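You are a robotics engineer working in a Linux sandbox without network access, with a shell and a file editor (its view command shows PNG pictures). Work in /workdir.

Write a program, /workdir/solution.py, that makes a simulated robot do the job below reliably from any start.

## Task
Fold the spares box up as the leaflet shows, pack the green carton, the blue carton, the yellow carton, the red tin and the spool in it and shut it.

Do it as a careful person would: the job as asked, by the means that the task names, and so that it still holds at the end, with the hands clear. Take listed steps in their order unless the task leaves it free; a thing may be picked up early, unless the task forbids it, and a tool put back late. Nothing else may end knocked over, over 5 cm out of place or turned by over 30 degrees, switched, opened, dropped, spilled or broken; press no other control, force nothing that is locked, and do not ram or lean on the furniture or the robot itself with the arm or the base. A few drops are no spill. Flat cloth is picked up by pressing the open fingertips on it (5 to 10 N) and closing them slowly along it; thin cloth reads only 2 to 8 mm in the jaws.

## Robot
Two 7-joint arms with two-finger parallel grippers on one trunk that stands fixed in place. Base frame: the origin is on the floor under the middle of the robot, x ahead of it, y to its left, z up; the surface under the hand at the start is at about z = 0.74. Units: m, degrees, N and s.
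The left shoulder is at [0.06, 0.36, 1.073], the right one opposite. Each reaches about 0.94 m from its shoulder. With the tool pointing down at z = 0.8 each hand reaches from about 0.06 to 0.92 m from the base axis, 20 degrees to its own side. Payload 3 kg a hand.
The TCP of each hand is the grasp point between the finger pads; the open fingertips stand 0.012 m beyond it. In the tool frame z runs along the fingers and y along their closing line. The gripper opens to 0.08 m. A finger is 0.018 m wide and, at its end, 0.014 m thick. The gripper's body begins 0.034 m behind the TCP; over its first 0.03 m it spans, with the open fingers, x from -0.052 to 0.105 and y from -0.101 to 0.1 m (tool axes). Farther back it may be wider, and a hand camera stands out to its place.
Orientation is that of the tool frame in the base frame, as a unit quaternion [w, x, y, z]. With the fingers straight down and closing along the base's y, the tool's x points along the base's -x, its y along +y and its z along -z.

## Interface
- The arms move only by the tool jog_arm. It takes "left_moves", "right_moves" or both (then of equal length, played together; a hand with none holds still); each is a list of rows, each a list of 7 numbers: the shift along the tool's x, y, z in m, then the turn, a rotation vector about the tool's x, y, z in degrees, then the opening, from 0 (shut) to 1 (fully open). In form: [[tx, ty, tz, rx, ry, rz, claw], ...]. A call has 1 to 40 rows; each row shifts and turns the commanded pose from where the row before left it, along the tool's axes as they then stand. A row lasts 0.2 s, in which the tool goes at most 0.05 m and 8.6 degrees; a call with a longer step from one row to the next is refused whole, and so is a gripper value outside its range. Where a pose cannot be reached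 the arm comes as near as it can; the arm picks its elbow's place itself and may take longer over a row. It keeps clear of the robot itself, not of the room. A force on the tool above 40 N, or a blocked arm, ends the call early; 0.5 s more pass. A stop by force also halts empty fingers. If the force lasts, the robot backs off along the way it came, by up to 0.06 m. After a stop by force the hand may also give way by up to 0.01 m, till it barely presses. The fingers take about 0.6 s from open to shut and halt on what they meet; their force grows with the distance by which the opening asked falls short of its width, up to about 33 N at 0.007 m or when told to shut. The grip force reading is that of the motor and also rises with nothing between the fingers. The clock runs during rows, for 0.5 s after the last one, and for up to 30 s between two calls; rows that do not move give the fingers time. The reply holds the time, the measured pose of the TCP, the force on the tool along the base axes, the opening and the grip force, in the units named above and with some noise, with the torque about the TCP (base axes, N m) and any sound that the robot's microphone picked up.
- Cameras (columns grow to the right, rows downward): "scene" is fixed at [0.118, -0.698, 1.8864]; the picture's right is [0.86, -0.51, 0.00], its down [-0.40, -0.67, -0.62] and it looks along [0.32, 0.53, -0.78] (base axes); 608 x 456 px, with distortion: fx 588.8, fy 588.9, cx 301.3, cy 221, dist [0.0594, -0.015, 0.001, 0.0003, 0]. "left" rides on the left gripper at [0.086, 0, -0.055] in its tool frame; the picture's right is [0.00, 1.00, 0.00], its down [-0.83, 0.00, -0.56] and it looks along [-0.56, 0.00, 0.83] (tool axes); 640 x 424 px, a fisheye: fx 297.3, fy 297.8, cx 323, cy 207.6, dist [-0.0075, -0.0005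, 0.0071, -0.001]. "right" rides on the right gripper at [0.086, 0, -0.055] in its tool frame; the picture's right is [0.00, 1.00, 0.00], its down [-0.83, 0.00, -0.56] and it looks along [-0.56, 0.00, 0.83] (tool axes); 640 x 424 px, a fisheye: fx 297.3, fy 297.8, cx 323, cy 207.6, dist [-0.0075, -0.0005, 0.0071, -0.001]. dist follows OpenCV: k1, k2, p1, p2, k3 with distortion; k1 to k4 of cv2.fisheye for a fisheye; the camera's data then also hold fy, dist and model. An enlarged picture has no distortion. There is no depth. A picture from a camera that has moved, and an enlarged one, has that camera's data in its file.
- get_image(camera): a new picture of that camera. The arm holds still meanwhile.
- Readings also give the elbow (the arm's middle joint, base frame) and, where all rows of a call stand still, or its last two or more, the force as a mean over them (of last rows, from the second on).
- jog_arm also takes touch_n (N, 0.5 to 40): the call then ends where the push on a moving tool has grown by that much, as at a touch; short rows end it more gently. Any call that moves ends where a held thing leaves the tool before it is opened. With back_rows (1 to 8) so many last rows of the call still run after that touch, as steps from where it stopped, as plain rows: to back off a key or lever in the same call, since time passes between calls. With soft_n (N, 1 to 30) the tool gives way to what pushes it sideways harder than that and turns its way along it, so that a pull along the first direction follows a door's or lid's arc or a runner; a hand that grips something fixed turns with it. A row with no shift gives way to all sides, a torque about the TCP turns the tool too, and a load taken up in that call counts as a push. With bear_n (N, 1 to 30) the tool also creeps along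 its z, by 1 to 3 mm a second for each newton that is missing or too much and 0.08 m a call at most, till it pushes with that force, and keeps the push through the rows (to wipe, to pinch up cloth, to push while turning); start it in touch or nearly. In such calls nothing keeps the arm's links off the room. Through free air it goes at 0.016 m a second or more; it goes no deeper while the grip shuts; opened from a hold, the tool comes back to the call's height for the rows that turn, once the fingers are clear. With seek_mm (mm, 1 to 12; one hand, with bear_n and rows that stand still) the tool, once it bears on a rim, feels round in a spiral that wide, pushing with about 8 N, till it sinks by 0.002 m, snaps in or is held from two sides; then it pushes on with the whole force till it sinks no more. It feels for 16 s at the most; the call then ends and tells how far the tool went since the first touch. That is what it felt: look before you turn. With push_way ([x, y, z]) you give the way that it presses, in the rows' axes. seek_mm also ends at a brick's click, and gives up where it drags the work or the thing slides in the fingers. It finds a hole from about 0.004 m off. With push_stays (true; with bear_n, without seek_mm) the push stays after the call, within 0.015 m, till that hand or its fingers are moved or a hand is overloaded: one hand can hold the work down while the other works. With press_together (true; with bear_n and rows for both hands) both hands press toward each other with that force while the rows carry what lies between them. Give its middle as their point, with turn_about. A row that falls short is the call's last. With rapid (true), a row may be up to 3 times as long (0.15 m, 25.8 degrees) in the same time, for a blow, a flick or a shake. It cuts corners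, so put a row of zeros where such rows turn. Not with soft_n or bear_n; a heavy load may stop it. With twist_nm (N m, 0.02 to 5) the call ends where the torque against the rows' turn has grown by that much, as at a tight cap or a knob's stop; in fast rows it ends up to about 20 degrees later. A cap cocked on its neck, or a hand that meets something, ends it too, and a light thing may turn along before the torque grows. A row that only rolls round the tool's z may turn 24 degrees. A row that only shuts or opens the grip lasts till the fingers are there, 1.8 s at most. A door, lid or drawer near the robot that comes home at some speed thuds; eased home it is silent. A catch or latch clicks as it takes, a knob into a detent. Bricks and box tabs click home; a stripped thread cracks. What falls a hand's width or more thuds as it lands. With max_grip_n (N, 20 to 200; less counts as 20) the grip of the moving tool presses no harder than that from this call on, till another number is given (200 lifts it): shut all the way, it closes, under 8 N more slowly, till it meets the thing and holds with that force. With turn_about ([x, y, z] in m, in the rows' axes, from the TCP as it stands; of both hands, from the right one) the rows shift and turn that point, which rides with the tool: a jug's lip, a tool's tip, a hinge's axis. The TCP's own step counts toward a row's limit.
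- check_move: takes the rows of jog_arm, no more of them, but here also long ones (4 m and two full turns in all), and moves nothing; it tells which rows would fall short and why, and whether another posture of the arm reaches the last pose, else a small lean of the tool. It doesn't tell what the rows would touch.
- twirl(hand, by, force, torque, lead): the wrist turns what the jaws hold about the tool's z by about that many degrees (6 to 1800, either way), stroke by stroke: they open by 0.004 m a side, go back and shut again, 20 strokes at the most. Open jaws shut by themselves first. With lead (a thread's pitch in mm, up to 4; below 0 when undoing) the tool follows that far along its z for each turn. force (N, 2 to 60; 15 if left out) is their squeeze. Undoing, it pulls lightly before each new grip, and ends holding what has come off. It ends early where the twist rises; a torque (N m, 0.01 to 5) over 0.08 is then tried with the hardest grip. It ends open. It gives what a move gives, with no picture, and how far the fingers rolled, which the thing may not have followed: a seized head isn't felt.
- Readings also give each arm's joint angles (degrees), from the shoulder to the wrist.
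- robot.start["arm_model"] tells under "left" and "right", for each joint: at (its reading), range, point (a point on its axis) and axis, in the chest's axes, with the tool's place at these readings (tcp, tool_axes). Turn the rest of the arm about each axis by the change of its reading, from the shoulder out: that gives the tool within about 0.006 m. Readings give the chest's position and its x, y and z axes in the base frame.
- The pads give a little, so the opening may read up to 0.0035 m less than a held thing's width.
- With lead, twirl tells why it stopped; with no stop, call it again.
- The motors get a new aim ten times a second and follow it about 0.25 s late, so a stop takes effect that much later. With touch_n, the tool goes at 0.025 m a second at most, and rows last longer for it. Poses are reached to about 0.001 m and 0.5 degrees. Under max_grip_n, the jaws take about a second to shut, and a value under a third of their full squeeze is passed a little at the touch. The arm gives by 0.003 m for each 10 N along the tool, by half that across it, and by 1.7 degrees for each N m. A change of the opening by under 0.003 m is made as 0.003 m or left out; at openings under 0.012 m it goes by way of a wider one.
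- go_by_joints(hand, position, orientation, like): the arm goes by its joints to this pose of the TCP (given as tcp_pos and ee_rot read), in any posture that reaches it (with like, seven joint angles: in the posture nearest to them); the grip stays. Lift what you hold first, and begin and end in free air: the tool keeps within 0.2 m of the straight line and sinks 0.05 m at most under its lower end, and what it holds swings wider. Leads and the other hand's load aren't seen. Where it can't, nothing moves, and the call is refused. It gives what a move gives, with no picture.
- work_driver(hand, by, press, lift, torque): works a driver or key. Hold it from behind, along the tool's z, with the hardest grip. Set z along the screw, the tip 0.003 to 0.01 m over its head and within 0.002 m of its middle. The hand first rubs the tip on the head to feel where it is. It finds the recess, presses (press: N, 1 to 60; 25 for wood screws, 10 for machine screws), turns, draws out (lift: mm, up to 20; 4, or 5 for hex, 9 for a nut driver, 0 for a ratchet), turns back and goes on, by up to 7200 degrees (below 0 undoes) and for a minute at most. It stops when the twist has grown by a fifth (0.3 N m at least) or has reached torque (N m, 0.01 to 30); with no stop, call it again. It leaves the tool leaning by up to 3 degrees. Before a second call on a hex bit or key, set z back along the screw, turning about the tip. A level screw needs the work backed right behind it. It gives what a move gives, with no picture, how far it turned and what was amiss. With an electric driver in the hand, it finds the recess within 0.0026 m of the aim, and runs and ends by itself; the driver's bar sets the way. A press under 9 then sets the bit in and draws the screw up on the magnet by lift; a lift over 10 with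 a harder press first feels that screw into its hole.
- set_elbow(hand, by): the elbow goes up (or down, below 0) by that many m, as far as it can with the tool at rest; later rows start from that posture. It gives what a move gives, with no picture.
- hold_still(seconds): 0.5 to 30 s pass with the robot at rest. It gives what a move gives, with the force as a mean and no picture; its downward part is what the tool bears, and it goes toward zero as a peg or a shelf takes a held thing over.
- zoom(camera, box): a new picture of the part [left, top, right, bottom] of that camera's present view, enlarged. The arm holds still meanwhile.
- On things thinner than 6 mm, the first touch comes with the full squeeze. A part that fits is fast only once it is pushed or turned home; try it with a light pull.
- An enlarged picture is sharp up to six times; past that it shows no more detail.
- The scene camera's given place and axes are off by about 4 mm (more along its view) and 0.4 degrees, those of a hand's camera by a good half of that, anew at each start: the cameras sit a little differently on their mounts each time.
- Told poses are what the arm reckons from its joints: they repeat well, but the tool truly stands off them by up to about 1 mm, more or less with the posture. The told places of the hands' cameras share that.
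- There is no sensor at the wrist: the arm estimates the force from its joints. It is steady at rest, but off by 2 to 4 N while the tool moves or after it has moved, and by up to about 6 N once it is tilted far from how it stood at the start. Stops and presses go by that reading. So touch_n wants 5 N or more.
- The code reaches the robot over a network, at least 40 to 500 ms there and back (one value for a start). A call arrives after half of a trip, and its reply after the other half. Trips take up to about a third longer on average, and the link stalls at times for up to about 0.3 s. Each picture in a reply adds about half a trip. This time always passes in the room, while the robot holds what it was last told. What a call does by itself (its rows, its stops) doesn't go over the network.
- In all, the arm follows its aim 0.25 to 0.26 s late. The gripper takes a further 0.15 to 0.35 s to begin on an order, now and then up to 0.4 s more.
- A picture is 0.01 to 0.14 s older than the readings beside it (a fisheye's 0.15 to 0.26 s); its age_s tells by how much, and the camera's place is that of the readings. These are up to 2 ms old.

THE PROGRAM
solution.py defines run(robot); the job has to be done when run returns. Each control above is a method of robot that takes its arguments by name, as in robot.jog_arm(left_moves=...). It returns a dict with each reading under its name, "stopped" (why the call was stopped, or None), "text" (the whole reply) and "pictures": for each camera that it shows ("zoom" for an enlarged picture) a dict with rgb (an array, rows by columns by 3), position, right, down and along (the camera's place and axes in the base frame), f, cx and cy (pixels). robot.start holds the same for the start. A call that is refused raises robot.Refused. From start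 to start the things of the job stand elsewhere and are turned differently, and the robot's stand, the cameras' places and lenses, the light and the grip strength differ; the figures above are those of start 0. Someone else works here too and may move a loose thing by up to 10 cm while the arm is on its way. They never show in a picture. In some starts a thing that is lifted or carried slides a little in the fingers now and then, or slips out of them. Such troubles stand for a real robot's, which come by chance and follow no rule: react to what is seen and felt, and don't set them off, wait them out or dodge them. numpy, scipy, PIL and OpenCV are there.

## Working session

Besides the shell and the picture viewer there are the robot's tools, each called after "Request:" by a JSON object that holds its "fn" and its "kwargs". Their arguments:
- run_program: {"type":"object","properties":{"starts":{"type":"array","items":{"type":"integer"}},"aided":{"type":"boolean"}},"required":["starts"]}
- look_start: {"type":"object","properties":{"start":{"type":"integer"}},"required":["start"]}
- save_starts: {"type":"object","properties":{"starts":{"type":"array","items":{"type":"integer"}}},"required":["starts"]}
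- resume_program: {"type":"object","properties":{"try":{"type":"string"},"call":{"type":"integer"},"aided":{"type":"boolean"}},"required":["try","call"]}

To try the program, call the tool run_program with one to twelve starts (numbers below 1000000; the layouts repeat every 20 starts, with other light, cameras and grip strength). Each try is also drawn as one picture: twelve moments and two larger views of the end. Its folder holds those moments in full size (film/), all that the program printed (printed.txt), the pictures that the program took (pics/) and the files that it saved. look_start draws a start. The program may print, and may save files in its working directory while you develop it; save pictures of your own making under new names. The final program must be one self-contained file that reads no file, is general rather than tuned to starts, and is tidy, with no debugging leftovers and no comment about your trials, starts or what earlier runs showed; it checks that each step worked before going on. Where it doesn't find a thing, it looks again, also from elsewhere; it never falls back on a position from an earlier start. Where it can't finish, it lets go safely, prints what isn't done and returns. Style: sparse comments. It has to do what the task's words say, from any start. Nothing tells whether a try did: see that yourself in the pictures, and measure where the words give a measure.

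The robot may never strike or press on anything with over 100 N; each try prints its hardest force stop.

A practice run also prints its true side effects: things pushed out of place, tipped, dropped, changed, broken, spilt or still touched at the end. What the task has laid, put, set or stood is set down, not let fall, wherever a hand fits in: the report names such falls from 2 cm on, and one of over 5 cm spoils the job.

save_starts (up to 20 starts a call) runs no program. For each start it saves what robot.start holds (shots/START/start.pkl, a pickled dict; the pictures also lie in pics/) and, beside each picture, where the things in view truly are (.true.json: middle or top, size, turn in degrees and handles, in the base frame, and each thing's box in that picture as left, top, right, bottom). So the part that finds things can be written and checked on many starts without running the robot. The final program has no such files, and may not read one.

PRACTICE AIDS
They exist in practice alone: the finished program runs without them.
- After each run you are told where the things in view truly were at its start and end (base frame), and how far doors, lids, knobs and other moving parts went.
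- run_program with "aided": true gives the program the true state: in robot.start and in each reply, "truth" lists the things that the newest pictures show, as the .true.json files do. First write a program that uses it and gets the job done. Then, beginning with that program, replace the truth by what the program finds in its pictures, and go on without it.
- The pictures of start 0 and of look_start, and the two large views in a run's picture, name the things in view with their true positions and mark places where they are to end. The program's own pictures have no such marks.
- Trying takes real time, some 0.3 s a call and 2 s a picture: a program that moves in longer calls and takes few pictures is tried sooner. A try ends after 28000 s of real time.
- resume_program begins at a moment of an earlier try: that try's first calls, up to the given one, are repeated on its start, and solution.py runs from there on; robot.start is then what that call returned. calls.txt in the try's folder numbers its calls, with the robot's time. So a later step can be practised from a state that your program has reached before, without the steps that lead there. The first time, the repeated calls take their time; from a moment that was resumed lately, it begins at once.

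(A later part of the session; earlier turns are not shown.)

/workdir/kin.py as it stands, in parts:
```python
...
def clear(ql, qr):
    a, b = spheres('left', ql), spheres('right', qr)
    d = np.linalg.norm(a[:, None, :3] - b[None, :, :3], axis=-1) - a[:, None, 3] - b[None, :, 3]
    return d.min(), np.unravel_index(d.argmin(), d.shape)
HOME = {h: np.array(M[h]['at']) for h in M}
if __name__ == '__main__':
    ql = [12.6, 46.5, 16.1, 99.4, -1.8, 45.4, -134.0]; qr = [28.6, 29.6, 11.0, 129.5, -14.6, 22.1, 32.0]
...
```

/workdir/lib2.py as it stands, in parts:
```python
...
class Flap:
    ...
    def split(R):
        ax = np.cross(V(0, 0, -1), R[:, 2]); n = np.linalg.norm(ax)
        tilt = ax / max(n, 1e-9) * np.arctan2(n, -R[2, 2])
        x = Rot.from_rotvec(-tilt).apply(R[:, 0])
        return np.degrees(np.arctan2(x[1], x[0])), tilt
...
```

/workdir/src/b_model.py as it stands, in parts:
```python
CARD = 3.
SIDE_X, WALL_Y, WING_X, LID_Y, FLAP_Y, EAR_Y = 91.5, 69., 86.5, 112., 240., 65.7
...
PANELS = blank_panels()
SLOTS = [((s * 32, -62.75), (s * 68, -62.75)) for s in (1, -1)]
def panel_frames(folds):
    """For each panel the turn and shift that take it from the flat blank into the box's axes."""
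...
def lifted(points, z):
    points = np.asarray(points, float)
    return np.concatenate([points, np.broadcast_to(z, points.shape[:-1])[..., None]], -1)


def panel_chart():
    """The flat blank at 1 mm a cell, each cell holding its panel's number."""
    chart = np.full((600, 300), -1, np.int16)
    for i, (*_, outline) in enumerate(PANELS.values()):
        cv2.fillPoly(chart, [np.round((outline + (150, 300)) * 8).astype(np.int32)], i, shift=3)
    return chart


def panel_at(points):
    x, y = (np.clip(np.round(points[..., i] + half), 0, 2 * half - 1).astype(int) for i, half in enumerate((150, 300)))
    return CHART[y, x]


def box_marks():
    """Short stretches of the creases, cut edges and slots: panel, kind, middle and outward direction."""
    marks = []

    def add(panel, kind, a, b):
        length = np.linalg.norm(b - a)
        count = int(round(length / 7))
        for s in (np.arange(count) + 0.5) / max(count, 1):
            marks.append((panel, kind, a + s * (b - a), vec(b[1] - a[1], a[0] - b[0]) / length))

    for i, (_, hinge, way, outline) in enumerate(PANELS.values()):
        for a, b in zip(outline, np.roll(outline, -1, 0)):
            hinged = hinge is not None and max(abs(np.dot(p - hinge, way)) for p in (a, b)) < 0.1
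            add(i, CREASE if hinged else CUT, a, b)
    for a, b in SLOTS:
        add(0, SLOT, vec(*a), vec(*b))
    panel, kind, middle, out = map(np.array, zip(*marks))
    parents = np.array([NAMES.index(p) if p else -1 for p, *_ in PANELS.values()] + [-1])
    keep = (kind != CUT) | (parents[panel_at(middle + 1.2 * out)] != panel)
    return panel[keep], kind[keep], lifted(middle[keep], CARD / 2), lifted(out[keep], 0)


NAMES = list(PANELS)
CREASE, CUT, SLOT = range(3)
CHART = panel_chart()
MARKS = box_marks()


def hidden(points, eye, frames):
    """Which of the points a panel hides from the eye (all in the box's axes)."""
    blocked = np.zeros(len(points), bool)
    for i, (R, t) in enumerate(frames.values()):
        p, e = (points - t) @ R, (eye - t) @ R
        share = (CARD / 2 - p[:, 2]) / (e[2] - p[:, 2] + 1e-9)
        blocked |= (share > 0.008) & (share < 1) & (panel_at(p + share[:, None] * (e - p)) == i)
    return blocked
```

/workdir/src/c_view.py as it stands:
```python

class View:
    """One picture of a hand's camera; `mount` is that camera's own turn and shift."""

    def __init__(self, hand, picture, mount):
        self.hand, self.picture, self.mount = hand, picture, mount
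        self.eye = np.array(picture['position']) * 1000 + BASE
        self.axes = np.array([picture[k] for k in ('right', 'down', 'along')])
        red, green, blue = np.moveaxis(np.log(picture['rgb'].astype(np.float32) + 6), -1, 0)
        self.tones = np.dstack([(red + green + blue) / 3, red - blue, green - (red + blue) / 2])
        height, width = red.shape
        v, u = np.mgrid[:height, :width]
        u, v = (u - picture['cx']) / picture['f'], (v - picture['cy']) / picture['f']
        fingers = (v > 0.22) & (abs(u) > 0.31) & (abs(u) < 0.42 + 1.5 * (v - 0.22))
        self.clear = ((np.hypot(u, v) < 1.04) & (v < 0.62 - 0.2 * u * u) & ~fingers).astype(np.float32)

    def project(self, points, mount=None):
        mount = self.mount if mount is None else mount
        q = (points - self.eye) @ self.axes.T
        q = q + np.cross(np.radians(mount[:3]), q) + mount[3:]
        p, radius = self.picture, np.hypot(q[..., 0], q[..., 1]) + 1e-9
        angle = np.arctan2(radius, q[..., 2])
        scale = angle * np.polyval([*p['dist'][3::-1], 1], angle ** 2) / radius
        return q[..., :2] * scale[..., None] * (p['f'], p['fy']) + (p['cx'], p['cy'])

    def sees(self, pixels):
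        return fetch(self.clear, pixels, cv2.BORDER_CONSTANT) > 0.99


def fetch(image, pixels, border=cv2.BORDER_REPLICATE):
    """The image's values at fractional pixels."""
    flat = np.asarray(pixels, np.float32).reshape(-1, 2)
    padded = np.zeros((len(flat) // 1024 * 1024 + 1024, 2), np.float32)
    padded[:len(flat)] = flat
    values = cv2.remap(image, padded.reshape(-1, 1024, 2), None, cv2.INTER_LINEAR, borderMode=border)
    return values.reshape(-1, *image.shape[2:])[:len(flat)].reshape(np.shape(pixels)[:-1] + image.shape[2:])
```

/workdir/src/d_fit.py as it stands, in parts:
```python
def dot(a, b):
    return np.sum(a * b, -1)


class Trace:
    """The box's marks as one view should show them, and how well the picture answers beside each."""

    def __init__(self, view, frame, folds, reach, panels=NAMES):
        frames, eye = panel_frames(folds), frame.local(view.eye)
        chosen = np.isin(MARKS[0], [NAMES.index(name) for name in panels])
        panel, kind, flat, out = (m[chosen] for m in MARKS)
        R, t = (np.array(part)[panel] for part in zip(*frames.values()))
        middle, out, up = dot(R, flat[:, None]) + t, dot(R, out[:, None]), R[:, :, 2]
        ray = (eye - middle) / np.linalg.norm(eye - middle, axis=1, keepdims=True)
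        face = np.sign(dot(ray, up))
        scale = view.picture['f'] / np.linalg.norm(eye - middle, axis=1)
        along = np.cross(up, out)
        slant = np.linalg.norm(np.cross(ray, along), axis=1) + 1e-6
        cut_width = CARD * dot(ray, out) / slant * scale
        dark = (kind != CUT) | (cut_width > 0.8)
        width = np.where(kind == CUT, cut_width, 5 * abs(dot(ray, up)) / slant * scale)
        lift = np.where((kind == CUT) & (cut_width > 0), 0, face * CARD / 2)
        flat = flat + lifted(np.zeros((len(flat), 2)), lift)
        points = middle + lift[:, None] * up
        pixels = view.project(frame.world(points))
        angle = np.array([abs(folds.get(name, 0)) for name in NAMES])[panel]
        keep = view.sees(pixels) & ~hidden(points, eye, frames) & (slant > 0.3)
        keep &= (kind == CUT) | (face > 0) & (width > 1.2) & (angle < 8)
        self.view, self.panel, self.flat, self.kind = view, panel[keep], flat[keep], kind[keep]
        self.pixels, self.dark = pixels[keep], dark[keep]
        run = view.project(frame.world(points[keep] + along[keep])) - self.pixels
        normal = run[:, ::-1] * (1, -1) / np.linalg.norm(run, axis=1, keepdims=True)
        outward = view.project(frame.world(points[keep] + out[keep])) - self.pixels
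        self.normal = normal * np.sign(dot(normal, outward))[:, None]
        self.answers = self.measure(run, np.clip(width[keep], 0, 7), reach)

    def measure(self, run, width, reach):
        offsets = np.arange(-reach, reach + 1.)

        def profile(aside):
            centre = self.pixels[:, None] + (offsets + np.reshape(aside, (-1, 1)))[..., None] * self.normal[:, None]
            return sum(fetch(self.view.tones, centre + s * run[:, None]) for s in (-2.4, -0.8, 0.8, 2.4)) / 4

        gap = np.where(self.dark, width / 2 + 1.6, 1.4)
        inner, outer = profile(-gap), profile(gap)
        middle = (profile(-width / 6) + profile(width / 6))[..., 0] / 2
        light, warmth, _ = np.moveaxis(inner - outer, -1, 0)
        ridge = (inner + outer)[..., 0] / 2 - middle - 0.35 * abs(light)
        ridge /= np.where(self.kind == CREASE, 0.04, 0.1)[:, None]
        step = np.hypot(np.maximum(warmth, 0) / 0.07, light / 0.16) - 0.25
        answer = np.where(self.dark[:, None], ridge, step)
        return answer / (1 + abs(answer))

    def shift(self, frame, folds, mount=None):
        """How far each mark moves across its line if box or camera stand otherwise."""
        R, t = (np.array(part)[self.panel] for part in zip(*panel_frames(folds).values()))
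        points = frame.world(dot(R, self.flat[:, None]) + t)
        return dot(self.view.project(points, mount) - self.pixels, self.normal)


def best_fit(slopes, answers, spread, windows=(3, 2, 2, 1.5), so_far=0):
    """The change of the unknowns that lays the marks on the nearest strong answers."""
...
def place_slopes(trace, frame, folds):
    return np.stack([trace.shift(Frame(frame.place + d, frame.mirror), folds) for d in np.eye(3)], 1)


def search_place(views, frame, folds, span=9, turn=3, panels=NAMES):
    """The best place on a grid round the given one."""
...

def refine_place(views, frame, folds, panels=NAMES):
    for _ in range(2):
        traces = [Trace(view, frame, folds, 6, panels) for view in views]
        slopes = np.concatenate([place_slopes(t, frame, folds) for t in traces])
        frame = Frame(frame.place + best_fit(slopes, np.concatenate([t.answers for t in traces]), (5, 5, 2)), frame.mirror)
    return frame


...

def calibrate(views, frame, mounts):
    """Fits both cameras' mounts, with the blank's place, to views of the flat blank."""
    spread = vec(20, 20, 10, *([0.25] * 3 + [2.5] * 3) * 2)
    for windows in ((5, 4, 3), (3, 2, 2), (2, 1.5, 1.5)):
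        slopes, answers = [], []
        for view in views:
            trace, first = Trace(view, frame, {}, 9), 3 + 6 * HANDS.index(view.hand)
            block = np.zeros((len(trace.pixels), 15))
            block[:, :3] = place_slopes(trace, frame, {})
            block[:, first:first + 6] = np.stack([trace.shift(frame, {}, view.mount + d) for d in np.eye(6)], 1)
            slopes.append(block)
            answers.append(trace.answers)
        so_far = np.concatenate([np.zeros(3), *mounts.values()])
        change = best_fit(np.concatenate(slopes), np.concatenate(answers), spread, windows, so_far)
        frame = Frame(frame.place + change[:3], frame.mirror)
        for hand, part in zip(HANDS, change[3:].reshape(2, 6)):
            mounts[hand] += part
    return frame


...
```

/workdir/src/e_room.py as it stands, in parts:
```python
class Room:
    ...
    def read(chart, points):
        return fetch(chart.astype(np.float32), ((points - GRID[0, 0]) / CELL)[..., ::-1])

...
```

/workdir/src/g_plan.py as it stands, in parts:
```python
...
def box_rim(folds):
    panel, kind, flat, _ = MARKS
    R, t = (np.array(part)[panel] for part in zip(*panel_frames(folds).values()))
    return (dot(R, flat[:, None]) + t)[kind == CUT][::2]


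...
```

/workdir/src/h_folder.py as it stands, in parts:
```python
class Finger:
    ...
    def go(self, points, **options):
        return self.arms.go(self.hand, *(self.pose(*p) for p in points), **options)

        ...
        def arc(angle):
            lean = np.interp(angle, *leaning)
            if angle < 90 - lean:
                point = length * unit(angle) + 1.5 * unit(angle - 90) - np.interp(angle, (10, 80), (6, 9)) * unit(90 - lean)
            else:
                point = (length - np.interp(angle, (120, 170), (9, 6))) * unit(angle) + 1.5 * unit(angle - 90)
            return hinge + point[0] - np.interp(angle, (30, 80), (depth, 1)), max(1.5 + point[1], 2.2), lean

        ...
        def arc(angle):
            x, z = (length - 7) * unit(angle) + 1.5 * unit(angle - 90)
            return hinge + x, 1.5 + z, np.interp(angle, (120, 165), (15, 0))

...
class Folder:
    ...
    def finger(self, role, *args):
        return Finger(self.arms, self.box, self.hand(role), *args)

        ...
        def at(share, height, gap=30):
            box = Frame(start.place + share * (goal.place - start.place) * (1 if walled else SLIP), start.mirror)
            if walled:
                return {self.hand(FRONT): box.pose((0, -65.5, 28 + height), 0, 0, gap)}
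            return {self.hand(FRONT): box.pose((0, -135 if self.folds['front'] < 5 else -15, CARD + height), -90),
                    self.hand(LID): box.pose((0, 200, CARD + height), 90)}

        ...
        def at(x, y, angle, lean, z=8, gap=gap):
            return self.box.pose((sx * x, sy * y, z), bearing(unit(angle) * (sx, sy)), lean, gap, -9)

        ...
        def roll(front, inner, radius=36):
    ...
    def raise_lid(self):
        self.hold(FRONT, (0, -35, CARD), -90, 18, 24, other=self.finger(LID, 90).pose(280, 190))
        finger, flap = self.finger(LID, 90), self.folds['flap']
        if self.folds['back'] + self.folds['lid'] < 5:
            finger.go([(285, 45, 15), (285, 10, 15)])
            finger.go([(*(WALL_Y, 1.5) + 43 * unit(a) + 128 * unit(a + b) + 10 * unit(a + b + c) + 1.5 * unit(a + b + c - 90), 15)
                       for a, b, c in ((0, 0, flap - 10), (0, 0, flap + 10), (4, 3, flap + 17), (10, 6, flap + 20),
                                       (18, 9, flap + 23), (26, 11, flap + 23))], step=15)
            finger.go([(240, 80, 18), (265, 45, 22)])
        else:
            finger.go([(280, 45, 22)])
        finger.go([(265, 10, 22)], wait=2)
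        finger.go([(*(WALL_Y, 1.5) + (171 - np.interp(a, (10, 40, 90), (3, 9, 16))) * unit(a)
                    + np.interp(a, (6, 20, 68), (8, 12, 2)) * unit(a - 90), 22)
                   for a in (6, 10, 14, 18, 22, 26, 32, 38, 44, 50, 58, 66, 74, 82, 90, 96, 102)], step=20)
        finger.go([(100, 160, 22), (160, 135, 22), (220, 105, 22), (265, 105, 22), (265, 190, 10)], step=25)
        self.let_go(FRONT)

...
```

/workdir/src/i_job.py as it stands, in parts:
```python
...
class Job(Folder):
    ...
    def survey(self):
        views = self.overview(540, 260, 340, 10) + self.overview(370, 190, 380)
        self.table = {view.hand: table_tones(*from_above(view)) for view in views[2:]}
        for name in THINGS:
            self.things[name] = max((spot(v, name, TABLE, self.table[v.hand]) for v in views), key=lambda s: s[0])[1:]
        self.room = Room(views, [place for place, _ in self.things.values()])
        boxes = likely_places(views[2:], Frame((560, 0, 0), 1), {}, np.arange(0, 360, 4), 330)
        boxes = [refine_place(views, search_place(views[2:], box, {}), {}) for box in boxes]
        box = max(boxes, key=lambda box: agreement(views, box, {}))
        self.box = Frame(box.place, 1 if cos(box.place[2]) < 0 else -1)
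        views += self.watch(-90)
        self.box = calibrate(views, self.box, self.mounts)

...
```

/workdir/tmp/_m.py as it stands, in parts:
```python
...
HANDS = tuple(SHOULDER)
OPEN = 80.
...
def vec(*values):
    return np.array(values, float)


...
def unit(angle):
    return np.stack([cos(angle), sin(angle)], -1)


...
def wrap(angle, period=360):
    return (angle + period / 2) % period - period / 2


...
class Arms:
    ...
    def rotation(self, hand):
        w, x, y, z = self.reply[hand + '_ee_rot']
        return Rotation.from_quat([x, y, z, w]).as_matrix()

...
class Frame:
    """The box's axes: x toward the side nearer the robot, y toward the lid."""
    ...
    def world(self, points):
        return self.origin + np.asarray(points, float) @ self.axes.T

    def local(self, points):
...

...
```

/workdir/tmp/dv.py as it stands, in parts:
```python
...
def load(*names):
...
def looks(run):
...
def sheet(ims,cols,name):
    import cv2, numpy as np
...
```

```bash
cd /workdir && python3 - <<'E'
p='src/h_folder.py'; s=open(p).read()
old=s[s.index("        finger.go([(*(WALL_Y, 1.5) + (171 - np.interp"):s.index("        finger.go([(100, 160, 22)")]
new='''        arc = [(*(WALL_Y, 1.5) + (171 - np.interp(a, (10, 40, 90), (3, 9, 16))) * unit(a)
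                + np.interp(a, (6, 20, 68), (8, 12, 2)) * unit(a - 90), 22)
               for a in (6, 10, 14, 18, 22, 26, 32, 38, 44, 50, 58, 66, 74, 82, 90, 96, 102)]
        finger.go(arc[:-3], step=20)
        with suppress(Trouble):  # the other arm may be in the way of the last stretch
            finger.go(arc[-3:], step=20, wait=5)
'''
s=s.replace(old,new); open(p,'w').write(s)
E
cat > tmp/v9.py <<'E'
import sys; sys.path.insert(0,'/workdir/tmp')
import dv, numpy as np, cv2
g=dv.load('a_base','b_model','c_view')
run=sys.argv[1]; L=dv.looks(run)
if len(sys.argv)==2:
    for i,l in enumerate(L): print(i,l['call'],l['tag'],' '.join(f'{a:.0f}' for a in l['folds'].values()))
    print(g['NAMES'][1:]); sys.exit()
ims=[]
for a in sys.argv[2:]:
    l=L[int(a)]
    for h,p in l['pics']:
        v=g['View'](h,p,l['mounts'][h]); ims.append(cv2.resize(p['rgb'][20:340,120:520],None,fx=1.25,fy=1.25,interpolation=cv2.INTER_CUBIC))
dv.sheet(ims,4,'s.png')
E
python3 tmp/v9.py 063_start45; python3 tmp/v9.py 068
```

```text
0 19 ('look', (-90,)) -0 -0 0 0 0 0 0 0 0 0 0 -0 0 0
1 22 ('look', (0,)) -0 -0 0 0 0 0 0 0 0 0 0 -0 0 0
2 28 ('confirm',) 0 -0 0 0 0 0 0 0 0 0 0 0 0 0
3 52 ('look', (0,)) 0 -0 0 -0 0 0 84 -13 -13 0 0 0 0 0
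4 55 ('look', (0,)) 0 -0 0 -0 0 0 84 -13 -13 0 0 0 0 0
5 61 ('confirm',) 0 -0 0 0 0 0 84 -13 -13 0 0 0 0 0
6 86 ('look', (0,)) 0 -0 0 0 0 0 84 -13 -13 0 82 -8 -8 0
7 89 ('look', (-90,)) 0 -0 0 0 -0 0 84 -13 -13 0 82 -8 -8 0
8 95 ('confirm',) 0 -0 0 -0 0 0 84 -13 -13 0 82 -8 -8 0
9 109 ('look', (-90,)) 0 -0 0 -0 0 0 84 83 -13 0 82 -8 -8 0
10 112 ('look', (-90,)) 0 -0 0 -0 0 0 84 83 -13 0 82 -8 -8 0
11 118 ('confirm',) 0 -0 0 -0 0 0 84 83 -13 0 82 -8 -8 0
12 132 ('look', (-90,)) 0 -0 0 -0 0 0 84 82 -13 0 82 83 -8 0
13 135 ('look', (-90,)) 0 -0 0 -0 0 0 84 82 -13 0 82 83 -8 0
14 141 ('confirm',) -0 -0 0 -0 0 0 84 82 -13 0 82 83 -8 0
15 155 ('look', (-90,)) -0 -0 0 -0 0 0 84 82 82 0 82 83 -8 0
16 158 ('look', (-90,)) -0 -0 0 -0 0 0 84 82 82 0 82 83 -8 0
17 164 ('confirm',) -0 -0 0 -0 0 0 84 82 82 0 82 83 -8 0
18 179 ('look', (-90,)) -0 -0 0 0 0 0 84 82 82 0 82 83 84 0
19 182 ('look', (-90,)) -0 -0 0 0 0 0 84 82 82 0 82 83 84 0
20 188 ('confirm',) 0 -0 0 0 0 0 84 82 82 0 82 83 84 0
21 211 ('look', (-90,)) 33 12 8 0 -0 0 82 83 82 0 82 83 84 0
22 214 ('look', (-90,)) 33 12 8 0 -0 0 82 83 82 0 82 83 84 0
23 220 ('confirm',) 33 12 8 -0 0 0 82 83 82 0 82 83 84 0
24 240 ('look', (-90,)) 90 77 102 -0 0 0 88 90 82 0 88 90 83 0
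25 243 ('look', (-90,)) 90 77 102 -0 0 0 88 90 82 0 88 90 83 0
26 251 ('look', (-90,)) 89 90 89 -0 0 0 89 90 82 0 89 90 83 0
27 261 ('look', (-90,)) 89 89 90 -0 0 0 89 90 82 0 89 90 83 0
28 264 ('look', (0, 160)) 89 89 90 -0 0 0 89 90 82 0 89 90 83 0
29 270 ('confirm',) 89 89 90 -0 0 0 89 90 82 0 89 90 83 0
30 294 ('look', (0, 160)) 89 89 90 -0 0 0 89 90 82 0 89 90 83 60
31 297 ('look', (0, 160)) 89 89 90 -0 0 0 89 90 82 0 89 90 83 60
32 303 ('confirm',) 89 89 90 -0 0 0 89 90 82 0 89 90 83 60
33 311 ('look', (0, 160)) 89 89 90 -0 0 0 89 90 82 0 89 90 83 86
34 314 ('look', (0, 160)) 89 89 90 -0 0 0 89 90 82 0 89 90 83 86
35 320 ('confirm',) 89 89 90 -0 0 0 89 90 82 0 89 90 83 86
36 344 ('look', (0, 160)) 89 89 90 -0 0 0 89 90 82 59 89 90 83 86
37 347 ('look', (0, 160)) 89 89 90 -0 0 0 89 90 82 59 89 90 83 86
38 353 ('confirm',) 89 89 90 -0 0 0 89 90 82 59 89 90 83 86
39 361 ('look', (0, 160)) 89 89 90 -0 0 0 89 90 82 87 89 90 83 86
40 364 ('look', (-90, 120)) 89 89 90 -0 0 0 89 90 82 87 89 90 83 86
41 373 ('look', (-90, 120)) 89 89 90 -0 0 0 89 90 82 87 89 90 83 86
42 382 ('look', (-90, 120)) 89 89 90 -0 0 0 89 90 82 87 89 90 83 86
['front', 'top', 'inner', 'back', 'lid', 'flap', 'near side', 'near front ear', 'near back ear', 'near wing', 'far side', 'far front ear', 'far back ear', 'far wing']
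0 366 ('look', (-90, 120)) 89 89 90 -0 0 0 89 90 82 87 89 90 83 86
1 372 ('confirm',) 89 89 90 -0 0 0 89 90 82 87 89 90 83 86
2 396 ('look', (-90, 120)) 89 89 90 -0 0 53 89 90 81 87 89 90 83 86
3 399 ('look', (-90, 90, 240)) 89 89 90 -0 0 53 89 90 81 87 89 90 83 86
4 405 ('confirm',) 89 89 90 0 0 53 89 90 81 87 89 90 83 86
5 417 ('look', (-90, 90, 240)) 89 89 90 25 9 53 89 90 82 87 89 90 84 86
6 420 ('look', (-90, 70, 240)) 89 89 90 25 9 53 89 90 82 87 89 90 84 86
7 426 ('confirm',) 89 89 90 25 9 53 89 90 82 87 89 90 84 86
8 433 ('confirm',) 89 89 90 90 64 53 89 90 90 87 89 90 90 87
9 444 ('look', (-90, 70, 240)) 89 89 90 89 94 86 90 90 89 88 90 90 89 88
['front', 'top', 'inner', 'back', 'lid', 'flap', 'near side', 'near front ear', 'near back ear', 'near wing', 'far side', 'far front ear', 'far back ear', 'far wing']
```

```bash
cd /workdir && python3 tmp/v9.py 063_start45 6 12 21 25 30 40
```

```text
(no output)
```

View /workdir/tmp/s.png

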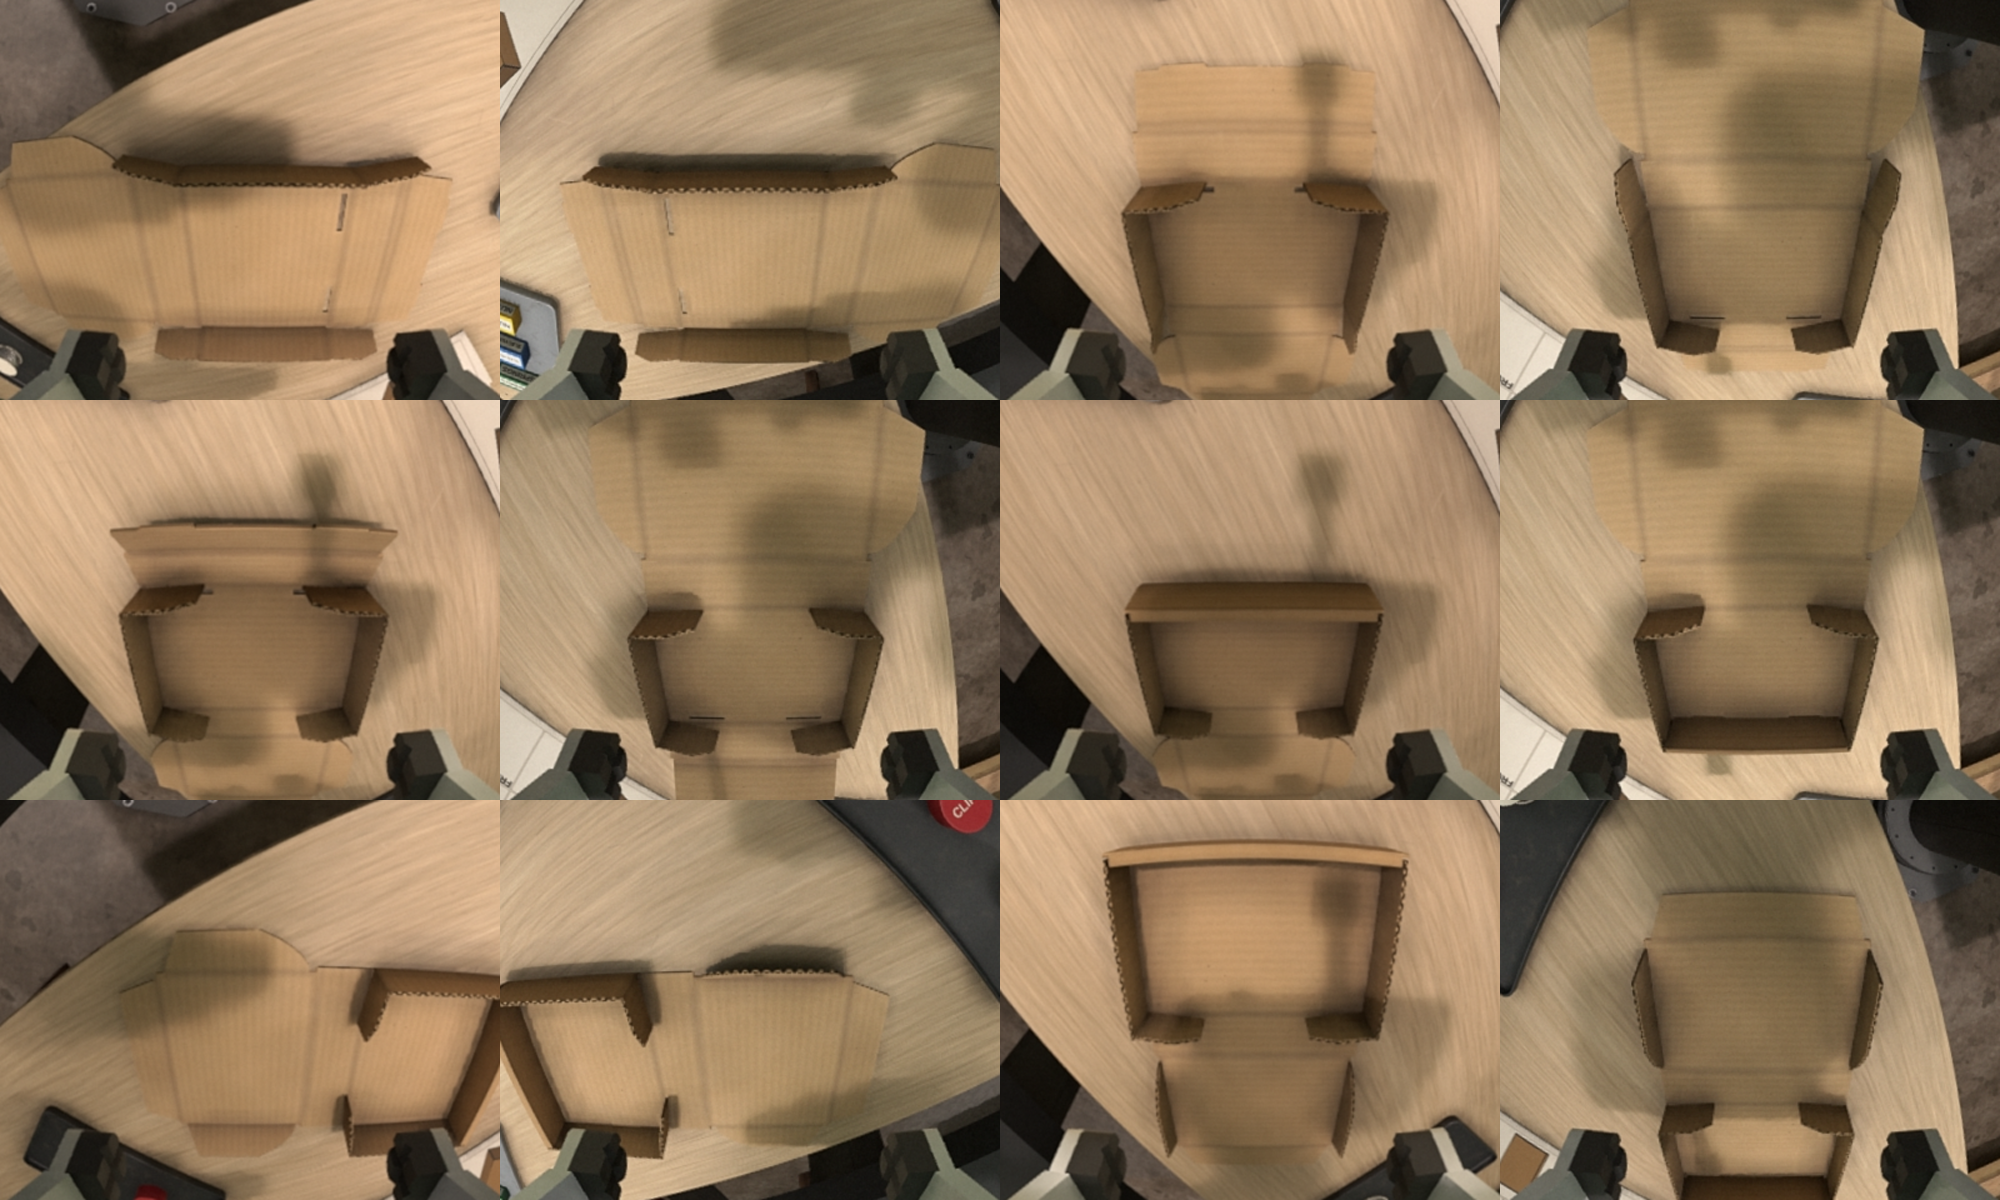

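```bash
cd /workdir && cp -r src old/src_ctx4 && python3 - <<'E'
p='src/b_model.py'; s=open(p).read()
a=s.index('def box_marks():'); b=s.index('def hidden(')
s=s[:a]+'''def box_marks():
    """Short stretches of the panels' borders and the slots: panel, what lies beyond, middle and way out."""
    lines = [(0, vec(*a), vec(*b)) for a, b in SLOTS]
    for i, (*_, outline) in enumerate(PANELS.values()):
        lines += [(i, a, b) for a, b in zip(outline, np.roll(outline, -1, 0))]
    marks = []
    for panel, a, b in lines:
        length = np.linalg.norm(b - a)
        count = int(round(length / 7))
        marks += [(panel, a + (i + 0.5) / count * (b - a), vec(b[1] - a[1], a[0] - b[0]) / length) for i in range(count)]
    panel, middle, out = map(np.array, zip(*marks))
    beyond = panel_at(middle + 1.2 * out)
    beyond[(PARENTS[beyond] != panel) & (PARENTS[panel] != beyond) & (beyond != panel)] = NOTHING
    return panel, beyond, lifted(middle, CARD / 2), lifted(out, 0)


def family(*names):
    """These panels and all that hang on them."""
    names = list(names)
    for name, (parent, *_) in PANELS.items():
        if parent in names and name not in names:
            names.append(name)
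    return names


NAMES, NOTHING = list(PANELS), -1
PARENTS = np.array([NAMES.index(parent) if parent else NOTHING for parent, *_ in PANELS.values()])
CHART = panel_chart()
MARKS = box_marks()


'''+s[b:]
s=s.replace("chart = np.full((600, 300), -1, np.int16)","chart = np.full((600, 300), NOTHING, np.int16)")
open(p,'w').write(s)

p='src/g_plan.py'; s=open(p).read()
s=s.replace("panel, kind, flat, _ = MARKS","panel, beyond, flat, _ = MARKS").replace("[kind == CUT][::2]","[beyond == NOTHING][::2]")
open(p,'w').write(s)

p='src/c_view.py'; s=open(p).read()
s=s.replace("def __init__(self, hand, picture, mount):","def __init__(self, hand, picture, mount, gap=OPEN):")
s=s.replace("fingers = (v > 0.22) & (abs(u) > 0.31) & (abs(u) < 0.42 + 1.5 * (v - 0.22))","fingers = (v > 0.22) & (abs(u) > 0.31 * (gap > 75)) & (abs(u) < 0.42 + 1.5 * (v - 0.22))")
s=s.replace('''    def sees(self''','''    def leave_out(self, position, rotation):
        """Marks what the other hand covers."""
        for low, high in HAND_PARTS:
            points = position + np.mgrid[[slice(a, b, 3j) for a, b in zip(low, high)]].reshape(3, -1).T @ rotation.T
            points = points[(points - self.eye) @ self.axes[2] > 0]
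            if len(points) > 2:
                cv2.fillConvexPoly(self.clear, cv2.convexHull(self.project(points).astype(np.int32)), 0)

    def sees(self''')
s=s.replace("\n\nclass View:","\n\nHAND_PARTS = (((-12, -60, -34), (12, 60, 14)), ((-24, -106, -110), (24, 106, -32)), ((-54, -20, -90), (114, 20, -42)),\n              ((-60, -60, -280), (60, 60, -105)))\n\n\nclass View:")
open(p,'w').write(s)

p='src/d_fit.py'; s=open(p).read()
a=s.index('class Trace:'); b=s.index('    def shift(self')
s=s[:a]+'''class Trace:
    """The box's marks as one view should show them, and how well the picture answers beside each."""

    def __init__(self, view, frame, folds, reach, panels=NAMES):
        frames, eye = panel_frames(folds), frame.local(view.eye)
        panel, beyond, flat, out = (m[np.isin(MARKS[0], [NAMES.index(name) for name in panels])] for m in MARKS)
        turns, shifts = map(np.array, zip(*frames.values()))
        R, cut, slot = turns[panel], beyond == NOTHING, beyond == panel
        middle, outward, up = dot(R, flat[:, None]) + shifts[panel], dot(R, out[:, None]), R[:, :, 2]
        distance = np.linalg.norm(eye - middle, axis=1)
        ray, along = (eye - middle) / distance[:, None], np.cross(up, outward)
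        slant = np.linalg.norm(np.cross(ray, along), axis=1) + 1e-6
        face, scale = np.sign(dot(ray, up)), view.picture['f'] / distance / slant

        # Steep panels are darker than flat ones; flat creases, slots and the cut faces of flat card are dark lines.
        bend = np.array([folds.get(name, 0) for name in NAMES])[np.maximum(panel, beyond)] * ~cut * ~slot
        joined = ~cut & (np.sign(dot(ray, turns[beyond, :, 2])) == face)
        steep, steep_beyond = (np.clip((0.9 - face * turns[i, 2, 2]) / 0.7, 0, 1) for i in (panel, beyond))
        contrast = steep - steep_beyond * joined
        width = np.where(cut, CARD * dot(ray, outward), 5 * abs(dot(ray, up))) * scale
        line = np.where(cut, (width > 0.8) & (steep < 0.5), (abs(bend) < 8) & (panel >= beyond) & (face > 0) & (width > 1.2))
        keep = line | cut | (abs(bend) > 25) & (~joined | (abs(contrast) > 0.25))

        lift = face * CARD / 2 * np.where(cut & (width > 0), line - 1., 1)
        inset = face * CARD / 2 * np.tan(np.radians(np.clip(bend, 0, 90)) / 2)
        flat = flat + lift[:, None] * (0, 0, 1) - inset[:, None] * out
        points = middle + lift[:, None] * up - inset[:, None] * outward
        pixels = view.project(frame.world(points))
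        keep &= view.sees(pixels) & (slant > 0.3) & ~hidden(points - outward * ~line[:, None], eye, frames)
        self.view, self.panel, self.flat, self.pixels = view, panel[keep], flat[keep], pixels[keep]
        run, away = (view.project(frame.world(points[keep] + way[keep])) - self.pixels for way in (along, outward))
        normal = run[:, ::-1] * (1, -1) / np.linalg.norm(run, axis=1, keepdims=True)
        self.normal = normal * np.sign(dot(normal, away))[:, None]
        self.answers = self.measure(run, reach, *(a[keep, None] for a in (line, cut | slot, np.clip(width, 0, 7), contrast)))

    def measure(self, run, reach, line, strong, width, contrast):
        def profile(aside):
            centre = self.pixels[:, None] + (np.arange(-reach, reach + 1.) + aside)[..., None] * self.normal[:, None]
            return fetch(self.view.tones, [centre + s * run[:, None] for s in (-2.4, -0.8, 0.8, 2.4)]).mean(0)

        gap = np.where(line, width / 2 + 1.6, 1.4)
        inner, outer = profile(-gap), profile(gap)
        middle = (profile(-width / 6) + profile(width / 6))[..., 0] / 2
        light, warmth, _ = np.moveaxis(inner - outer, -1, 0)
        ridge = ((inner + outer)[..., 0] / 2 - middle - 0.35 * abs(light)) / np.where(strong, 0.1, 0.04)
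        sign = np.where(contrast < -0.25, -1, 1)
        shade = np.where(abs(contrast) > 0.25, np.maximum(-sign * light, 0), light)
        step = np.hypot(np.maximum(sign * warmth, 0) / 0.07, shade / 0.16) / (1 + abs(contrast)) - 0.25
        answer = np.where(line, ridge, step)
        return answer / (1 + abs(answer))

'''+s[b:]
open(p,'w').write(s)
E
cat > tmp/v10.py <<'E'
import sys; sys.path.insert(0,'/workdir/tmp')
import dv, numpy as np, cv2, time
g=dv.load('a_base','b_model','c_view','d_fit'); globals().update(g)
def views_of(l):
    out=[]
    for h,p in l['pics']:
        v=View(h,p,l['mounts'][h],l['hands'][h][2]); o=HANDS[1-HANDS.index(h)]; v.leave_out(*l['hands'][o][:2]); out.append(v)
    return out
if __name__=='__main__' or 1:
  if len(sys.argv)>2 and sys.argv[0].endswith('v10.py'):
    ims=[]
    for a in sys.argv[1:]:
        run,i=a.split(':'); l=dv.looks(run)[int(i)]; fr=Frame(l['place'],l['mirror'])
        for v in views_of(l):
            t0=time.time(); t=Trace(v,fr,l['folds'],3); dt=time.time()-t0
            S=2; im=cv2.resize((v.picture['rgb']*(0.6+0.4*v.clear[...,None])).astype(np.uint8),None,fx=S,fy=S,interpolation=cv2.INTER_CUBIC)
            best=t.answers[:,2:5].max(1)
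            for q,a_ in zip((t.pixels+.5)*S-.5,best): cv2.circle(im,tuple(int(x) for x in q.round()),1,(0,255,0) if a_>0.35 else (255,255,0) if a_>0.15 else (255,0,0),-1)
            print(a,len(best),t.answers.mean(0).round(2),round(dt*1000),'ms')
            ims.append(im[40:680,280:1000])
    dv.sheet(ims,2,'s.png')
E
python3 tmp/v10.py 063_start45:21 068:5
```

```text
063_start45:21 435 [-0.08  0.08  0.27  0.35  0.23  0.05 -0.07] 3 ms
063_start45:21 434 [-0.03  0.17  0.3   0.32  0.26  0.12  0.02] 3 ms
068:5 454 [0.13 0.32 0.47 0.53 0.41 0.2  0.02] 3 ms
068:5 444 [0.18 0.36 0.49 0.52 0.38 0.22 0.08] 3 ms
```

View /workdir/tmp/s.png

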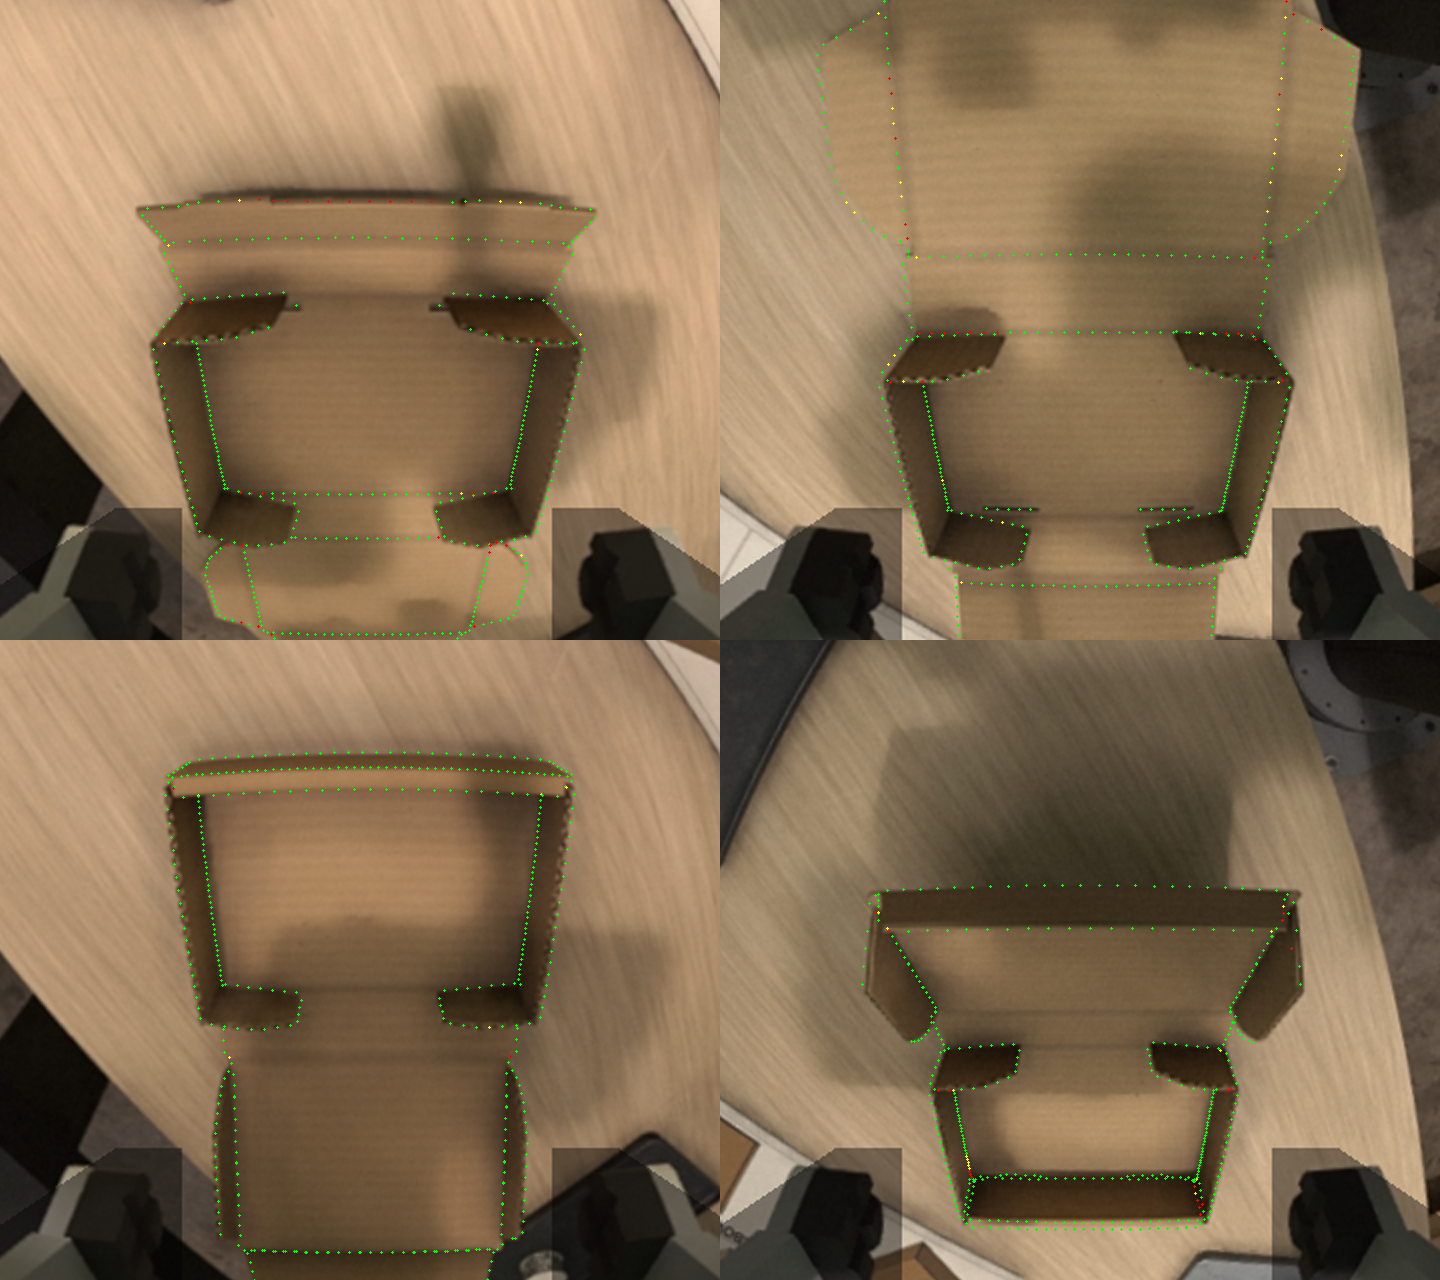

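```bash
cd /workdir && python3 - <<'E'
p='src/d_fit.py'; s=open(p).read()
a=s.index('def refine_place('); b=s.index('def calibrate(')
s=s[:a]+'''def refine(views, frame, folds, hinges=(), panels=NAMES):
    """Fits the box's place and the angles of these hinges to the nearest edges in the views."""
    start, folds = vec(*frame.place, *(folds[name] for name in hinges)), dict(folds)
    change = np.zeros_like(start)
    for windows in ((3, 2, 2), (2, 1.5), (1.5, 1.5)):
        traces = [Trace(view, frame, folds, 6, panels) for view in views]
        slopes = [np.column_stack([place_slopes(t, frame, folds)] + [t.shift(frame, {**folds, name: folds[name] + 1}) for name in hinges])
                  for t in traces]
        change += best_fit(np.concatenate(slopes), np.concatenate([t.answers for t in traces]),
                           vec(5, 5, 2, *[4] * len(hinges)), windows, change)
        frame = Frame((start + change)[:3], frame.mirror)
        folds.update(zip(hinges, (start + change)[3:]))
    return frame, folds


def answers_at(views, frame, folds, panels=NAMES, slack=0):
    return np.concatenate([Trace(view, frame, folds, slack, panels).answers.max(1) for view in views])


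def agreement(views, frame, folds, panels=NAMES):
    """The mean answer of the pictures at the marks."""
    answers = answers_at(views, frame, folds, panels)
    return np.sum(answers) / (len(answers) + 20)


def possible_folds(name, folds):
    """The ways in which a panel may stand after it was worked at."""
    if name == 'front':
        return [dict(front=a, top=min(0.55 * curl, 88), inner=curl - min(0.55 * curl, 88))
                for a in range(0, 97, 4) for curl in range(0, min(20 + 3 * a, 190), 8)]
    if name == 'back':
        return [dict(back=a, lid=total - a, flap=np.interp(total, (162, 176), (min(folds['flap'], 60), 87)))
                for total in np.arange(0, 185, 2.5) for a in range(0, 91, 10) if 0 <= total - a <= 1.2 * a + 10 and total - a < 97]
    if 'side' in name:
        ears = [ear for ear in family(name)[1:] if folds[ear] < 20]
        return [{name: a, **dict.fromkeys(ears, -a / 8)} for a in range(0, 121, 5)]
    return [{name: a} for a in range(-32 if 'ear' in name else 0, 141, 4)]


def search_folds(views, frame, folds, name):
    """The box's place and angles, with this panel standing in whichever way shows best."""
    trials, panels = possible_folds(name, folds), family(name)
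    scores = [np.sum(answers_at(views, frame, {**folds, **trial}, panels, 3) - 0.3) for trial in trials]
    chosen = [{hinge: folds[hinge] for hinge in trials[0]}]
    for i in np.argsort(scores)[::-1]:
        if len(chosen) < 5 and all(max(abs(trials[i][h] - other[h]) for h in other) > 7 for other in chosen):
            chosen.append(trials[i])
    fits = [refine(views, frame, {**folds, **trial}, list(trial)) for trial in chosen]
    return max(fits, key=lambda fit: np.sum(answers_at(views, *fit) - 0.2))


'''+s[b:]
open(p,'w').write(s)
p='src/i_job.py'; s=open(p).read()
s=s.replace("refine_place(views, search_place(views[2:], box, {}), {})","refine(views, search_place(views[2:], box, {}), {})[0]")
open(p,'w').write(s)
E
cat > tmp/v11.py <<'E'
import sys; sys.path.insert(0,'/workdir/tmp')
import dv, numpy as np, cv2, time
from v10 import *
def root(n): return {'top':'front','inner':'front','lid':'back'}.get(n,n)
def ab(n): return ''.join(w[0] for w in n.split()) if ' ' in n else n[:3]
worst=0
for run in sys.argv[1:]:
    L=dv.looks(run); prev=None
    for i,l in enumerate(L):
        if l['tag'][0]!='look': continue
        place,folds=l['was']; T=l['folds']; d={n:abs(T[n]-folds[n]) for n in T}
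        if max(d.values())>8: name=root(max(d,key=d.get))
        else:
            nxt=[m for m in L[i+1:] if m['tag'][0]=='look' and max(abs(m['folds'][n]-T[n]) for n in T)>8]
            if not nxt: continue
            name=root(max(T,key=lambda n:abs(nxt[0]['folds'][n]-T[n])))
        V=views_of(l); t0=time.time(); fr=Frame(place+(3,-3,1),l['mirror'])
        steady=[n for n in NAMES if n not in family(name)]
        fr=search_place(V,fr,folds,panels=steady); fr=refine(V,fr,folds,panels=steady)[0]; a0=agreement(V,fr,folds,steady)
        fr,f=search_folds(V,fr,folds,name)
        fr,f=refine(V,fr,f,[n for n in NAMES[1:] if abs(f[n])>3])
        e=fr.place-l['place']; e[2]=wrap(e[2])
        errs=' '.join(f'{ab(n)}={f[n]:.0f}/{T[n]:.0f}' for n in T if abs(f[n]-T[n])>2.5 or n==name)
        print(run[:3],i,f'{a0:.2f} {agreement(V,fr,f):.2f}',e.round(1),errs,f'{time.time()-t0:.0f}s')
E
python3 tmp/v11.py 063_start45 068 058
```

```text
063 0 0.42 0.43 [-1.3  0.5 -0.2] ns=1/0 0s
063 1 0.38 0.39 [ 0.3  0.1 -0.3] ns=-2/0 0s
063 3 0.38 0.45 [ 0.7  0.4 -0.2] ns=82/84 0s
063 4 0.43 0.45 [ 0.4  0.5 -0.1] fs=-1/0 0s
063 6 0.39 0.44 [-0.6  0.4 -0.3] fs=80/82 0s
063 7 0.45 0.45 [-2.5  0.4 -0.2] nfe=-13/-13 0s
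063 9 0.44 0.45 [-1.7  0.2 -0.4] nfe=83/83 0s
063 10 0.45 0.45 [-1.7  0.2 -0.4] ffe=-9/-8 0s
063 12 0.43 0.45 [-1.8  0.3 -0.4] ffe=83/83 0s
063 13 0.45 0.46 [-1.9  0.1 -0.4] nbe=-13/-13 0s
063 15 0.43 0.44 [-2.1  0.5 -0.1] nbe=82/82 0s
063 16 0.43 0.43 [-1.9  0.6 -0.1] fbe=-9/-8 0s
063 18 0.40 0.42 [-1.5 -0.  -0.3] fbe=82/84 0s
063 19 0.48 0.42 [-1.6 -0.1 -0.3] fro=-1/-0 top=2/-0 1s
063 21 0.48 0.49 [-1.8  0.9 -0.2] fro=34/33 top=9/12 2s
063 22 0.48 0.49 [-1.8  0.9 -0.2] fro=33/33 2s
063 24 0.33 0.49 [-1.3  0.2 -0.1] fro=89/90 top=85/77 inn=95/102 nfe=84/90 ffe=84/90 1s
063 25 0.46 0.49 [-1.5  0.1 -0.1] fro=89/90 top=87/77 inn=94/102 ffe=93/90 2s
063 26 0.45 0.49 [-2.2  0.3 -0.1] fro=89/89 top=99/90 inn=82/89 ffe=93/90 2s
063 27 0.49 0.49 [-2.   0.3 -0. ] top=94/89 inn=86/90 nfe=93/90 ffe=94/90 fw=2/0 0s
063 28 0.49 0.51 [-1.2  0.1  0.1] fw=-1/0 0s
063 30 0.50 0.50 [-1.3  0.4 -0.1] fw=53/60 0s
063 31 0.48 0.49 [-1.2  0.3 -0. ] fw=53/60 0s
063 33 0.49 0.51 [-0.9  0.5 -0.1] fw=83/86 0s
063 34 0.51 0.52 [-0.9  0.6 -0.1] nw=-6/0 fw=83/86 0s
063 36 0.50 0.52 [-0.7  0.   0.1] nw=51/59 0s
063 37 0.50 0.52 [-0.5  0.2  0.1] nw=51/59 0s
063 39 0.50 0.53 [-0.6  0.4 -0. ] nw=84/87 fw=83/86 0s
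068 0 0.53 0.54 [-1.4  0.7 -0.2] top=96/89 inn=84/90 fla=-0/0 0s
068 2 0.53 0.50 [-1.3 -0.4 -0.3] top=95/89 fla=49/53 nfe=93/90 ffe=92/90 0s
068 3 0.55 0.51 [-1.5 -0.3 -0.3] top=95/89 inn=86/90 bac=1/-0 fla=50/53 1s
068 5 0.56 0.56 [-1.   0.2 -0.1] top=94/89 inn=85/90 bac=23/25 fla=51/53 ffe=92/90 1s
068 6 0.56 0.56 [-1.2 -0.  -0.1] top=94/89 inn=87/90 bac=25/25 nfe=92/90 ffe=92/90 1s
068 9 0.26 0.60 [-1.8 -0.4 -0.2] top=92/89 bac=89/89 ns=92/90 nbe=84/89 fs=92/90 fbe=85/89 1s
058 0 0.51 0.51 [-0.2 -0.4 -0.3] top=94/89 inn=86/90 bac=34/36 lid=9/7 fla=53/56 nfe=92/90 ffe=93/90 1s
058 3 0.21 0.54 [-0.8 -2.  -0. ] top=98/90 inn=92/89 bac=94/90 lid=90/93 ns=92/89 nbe=85/90 fbe=84/90 1s
```

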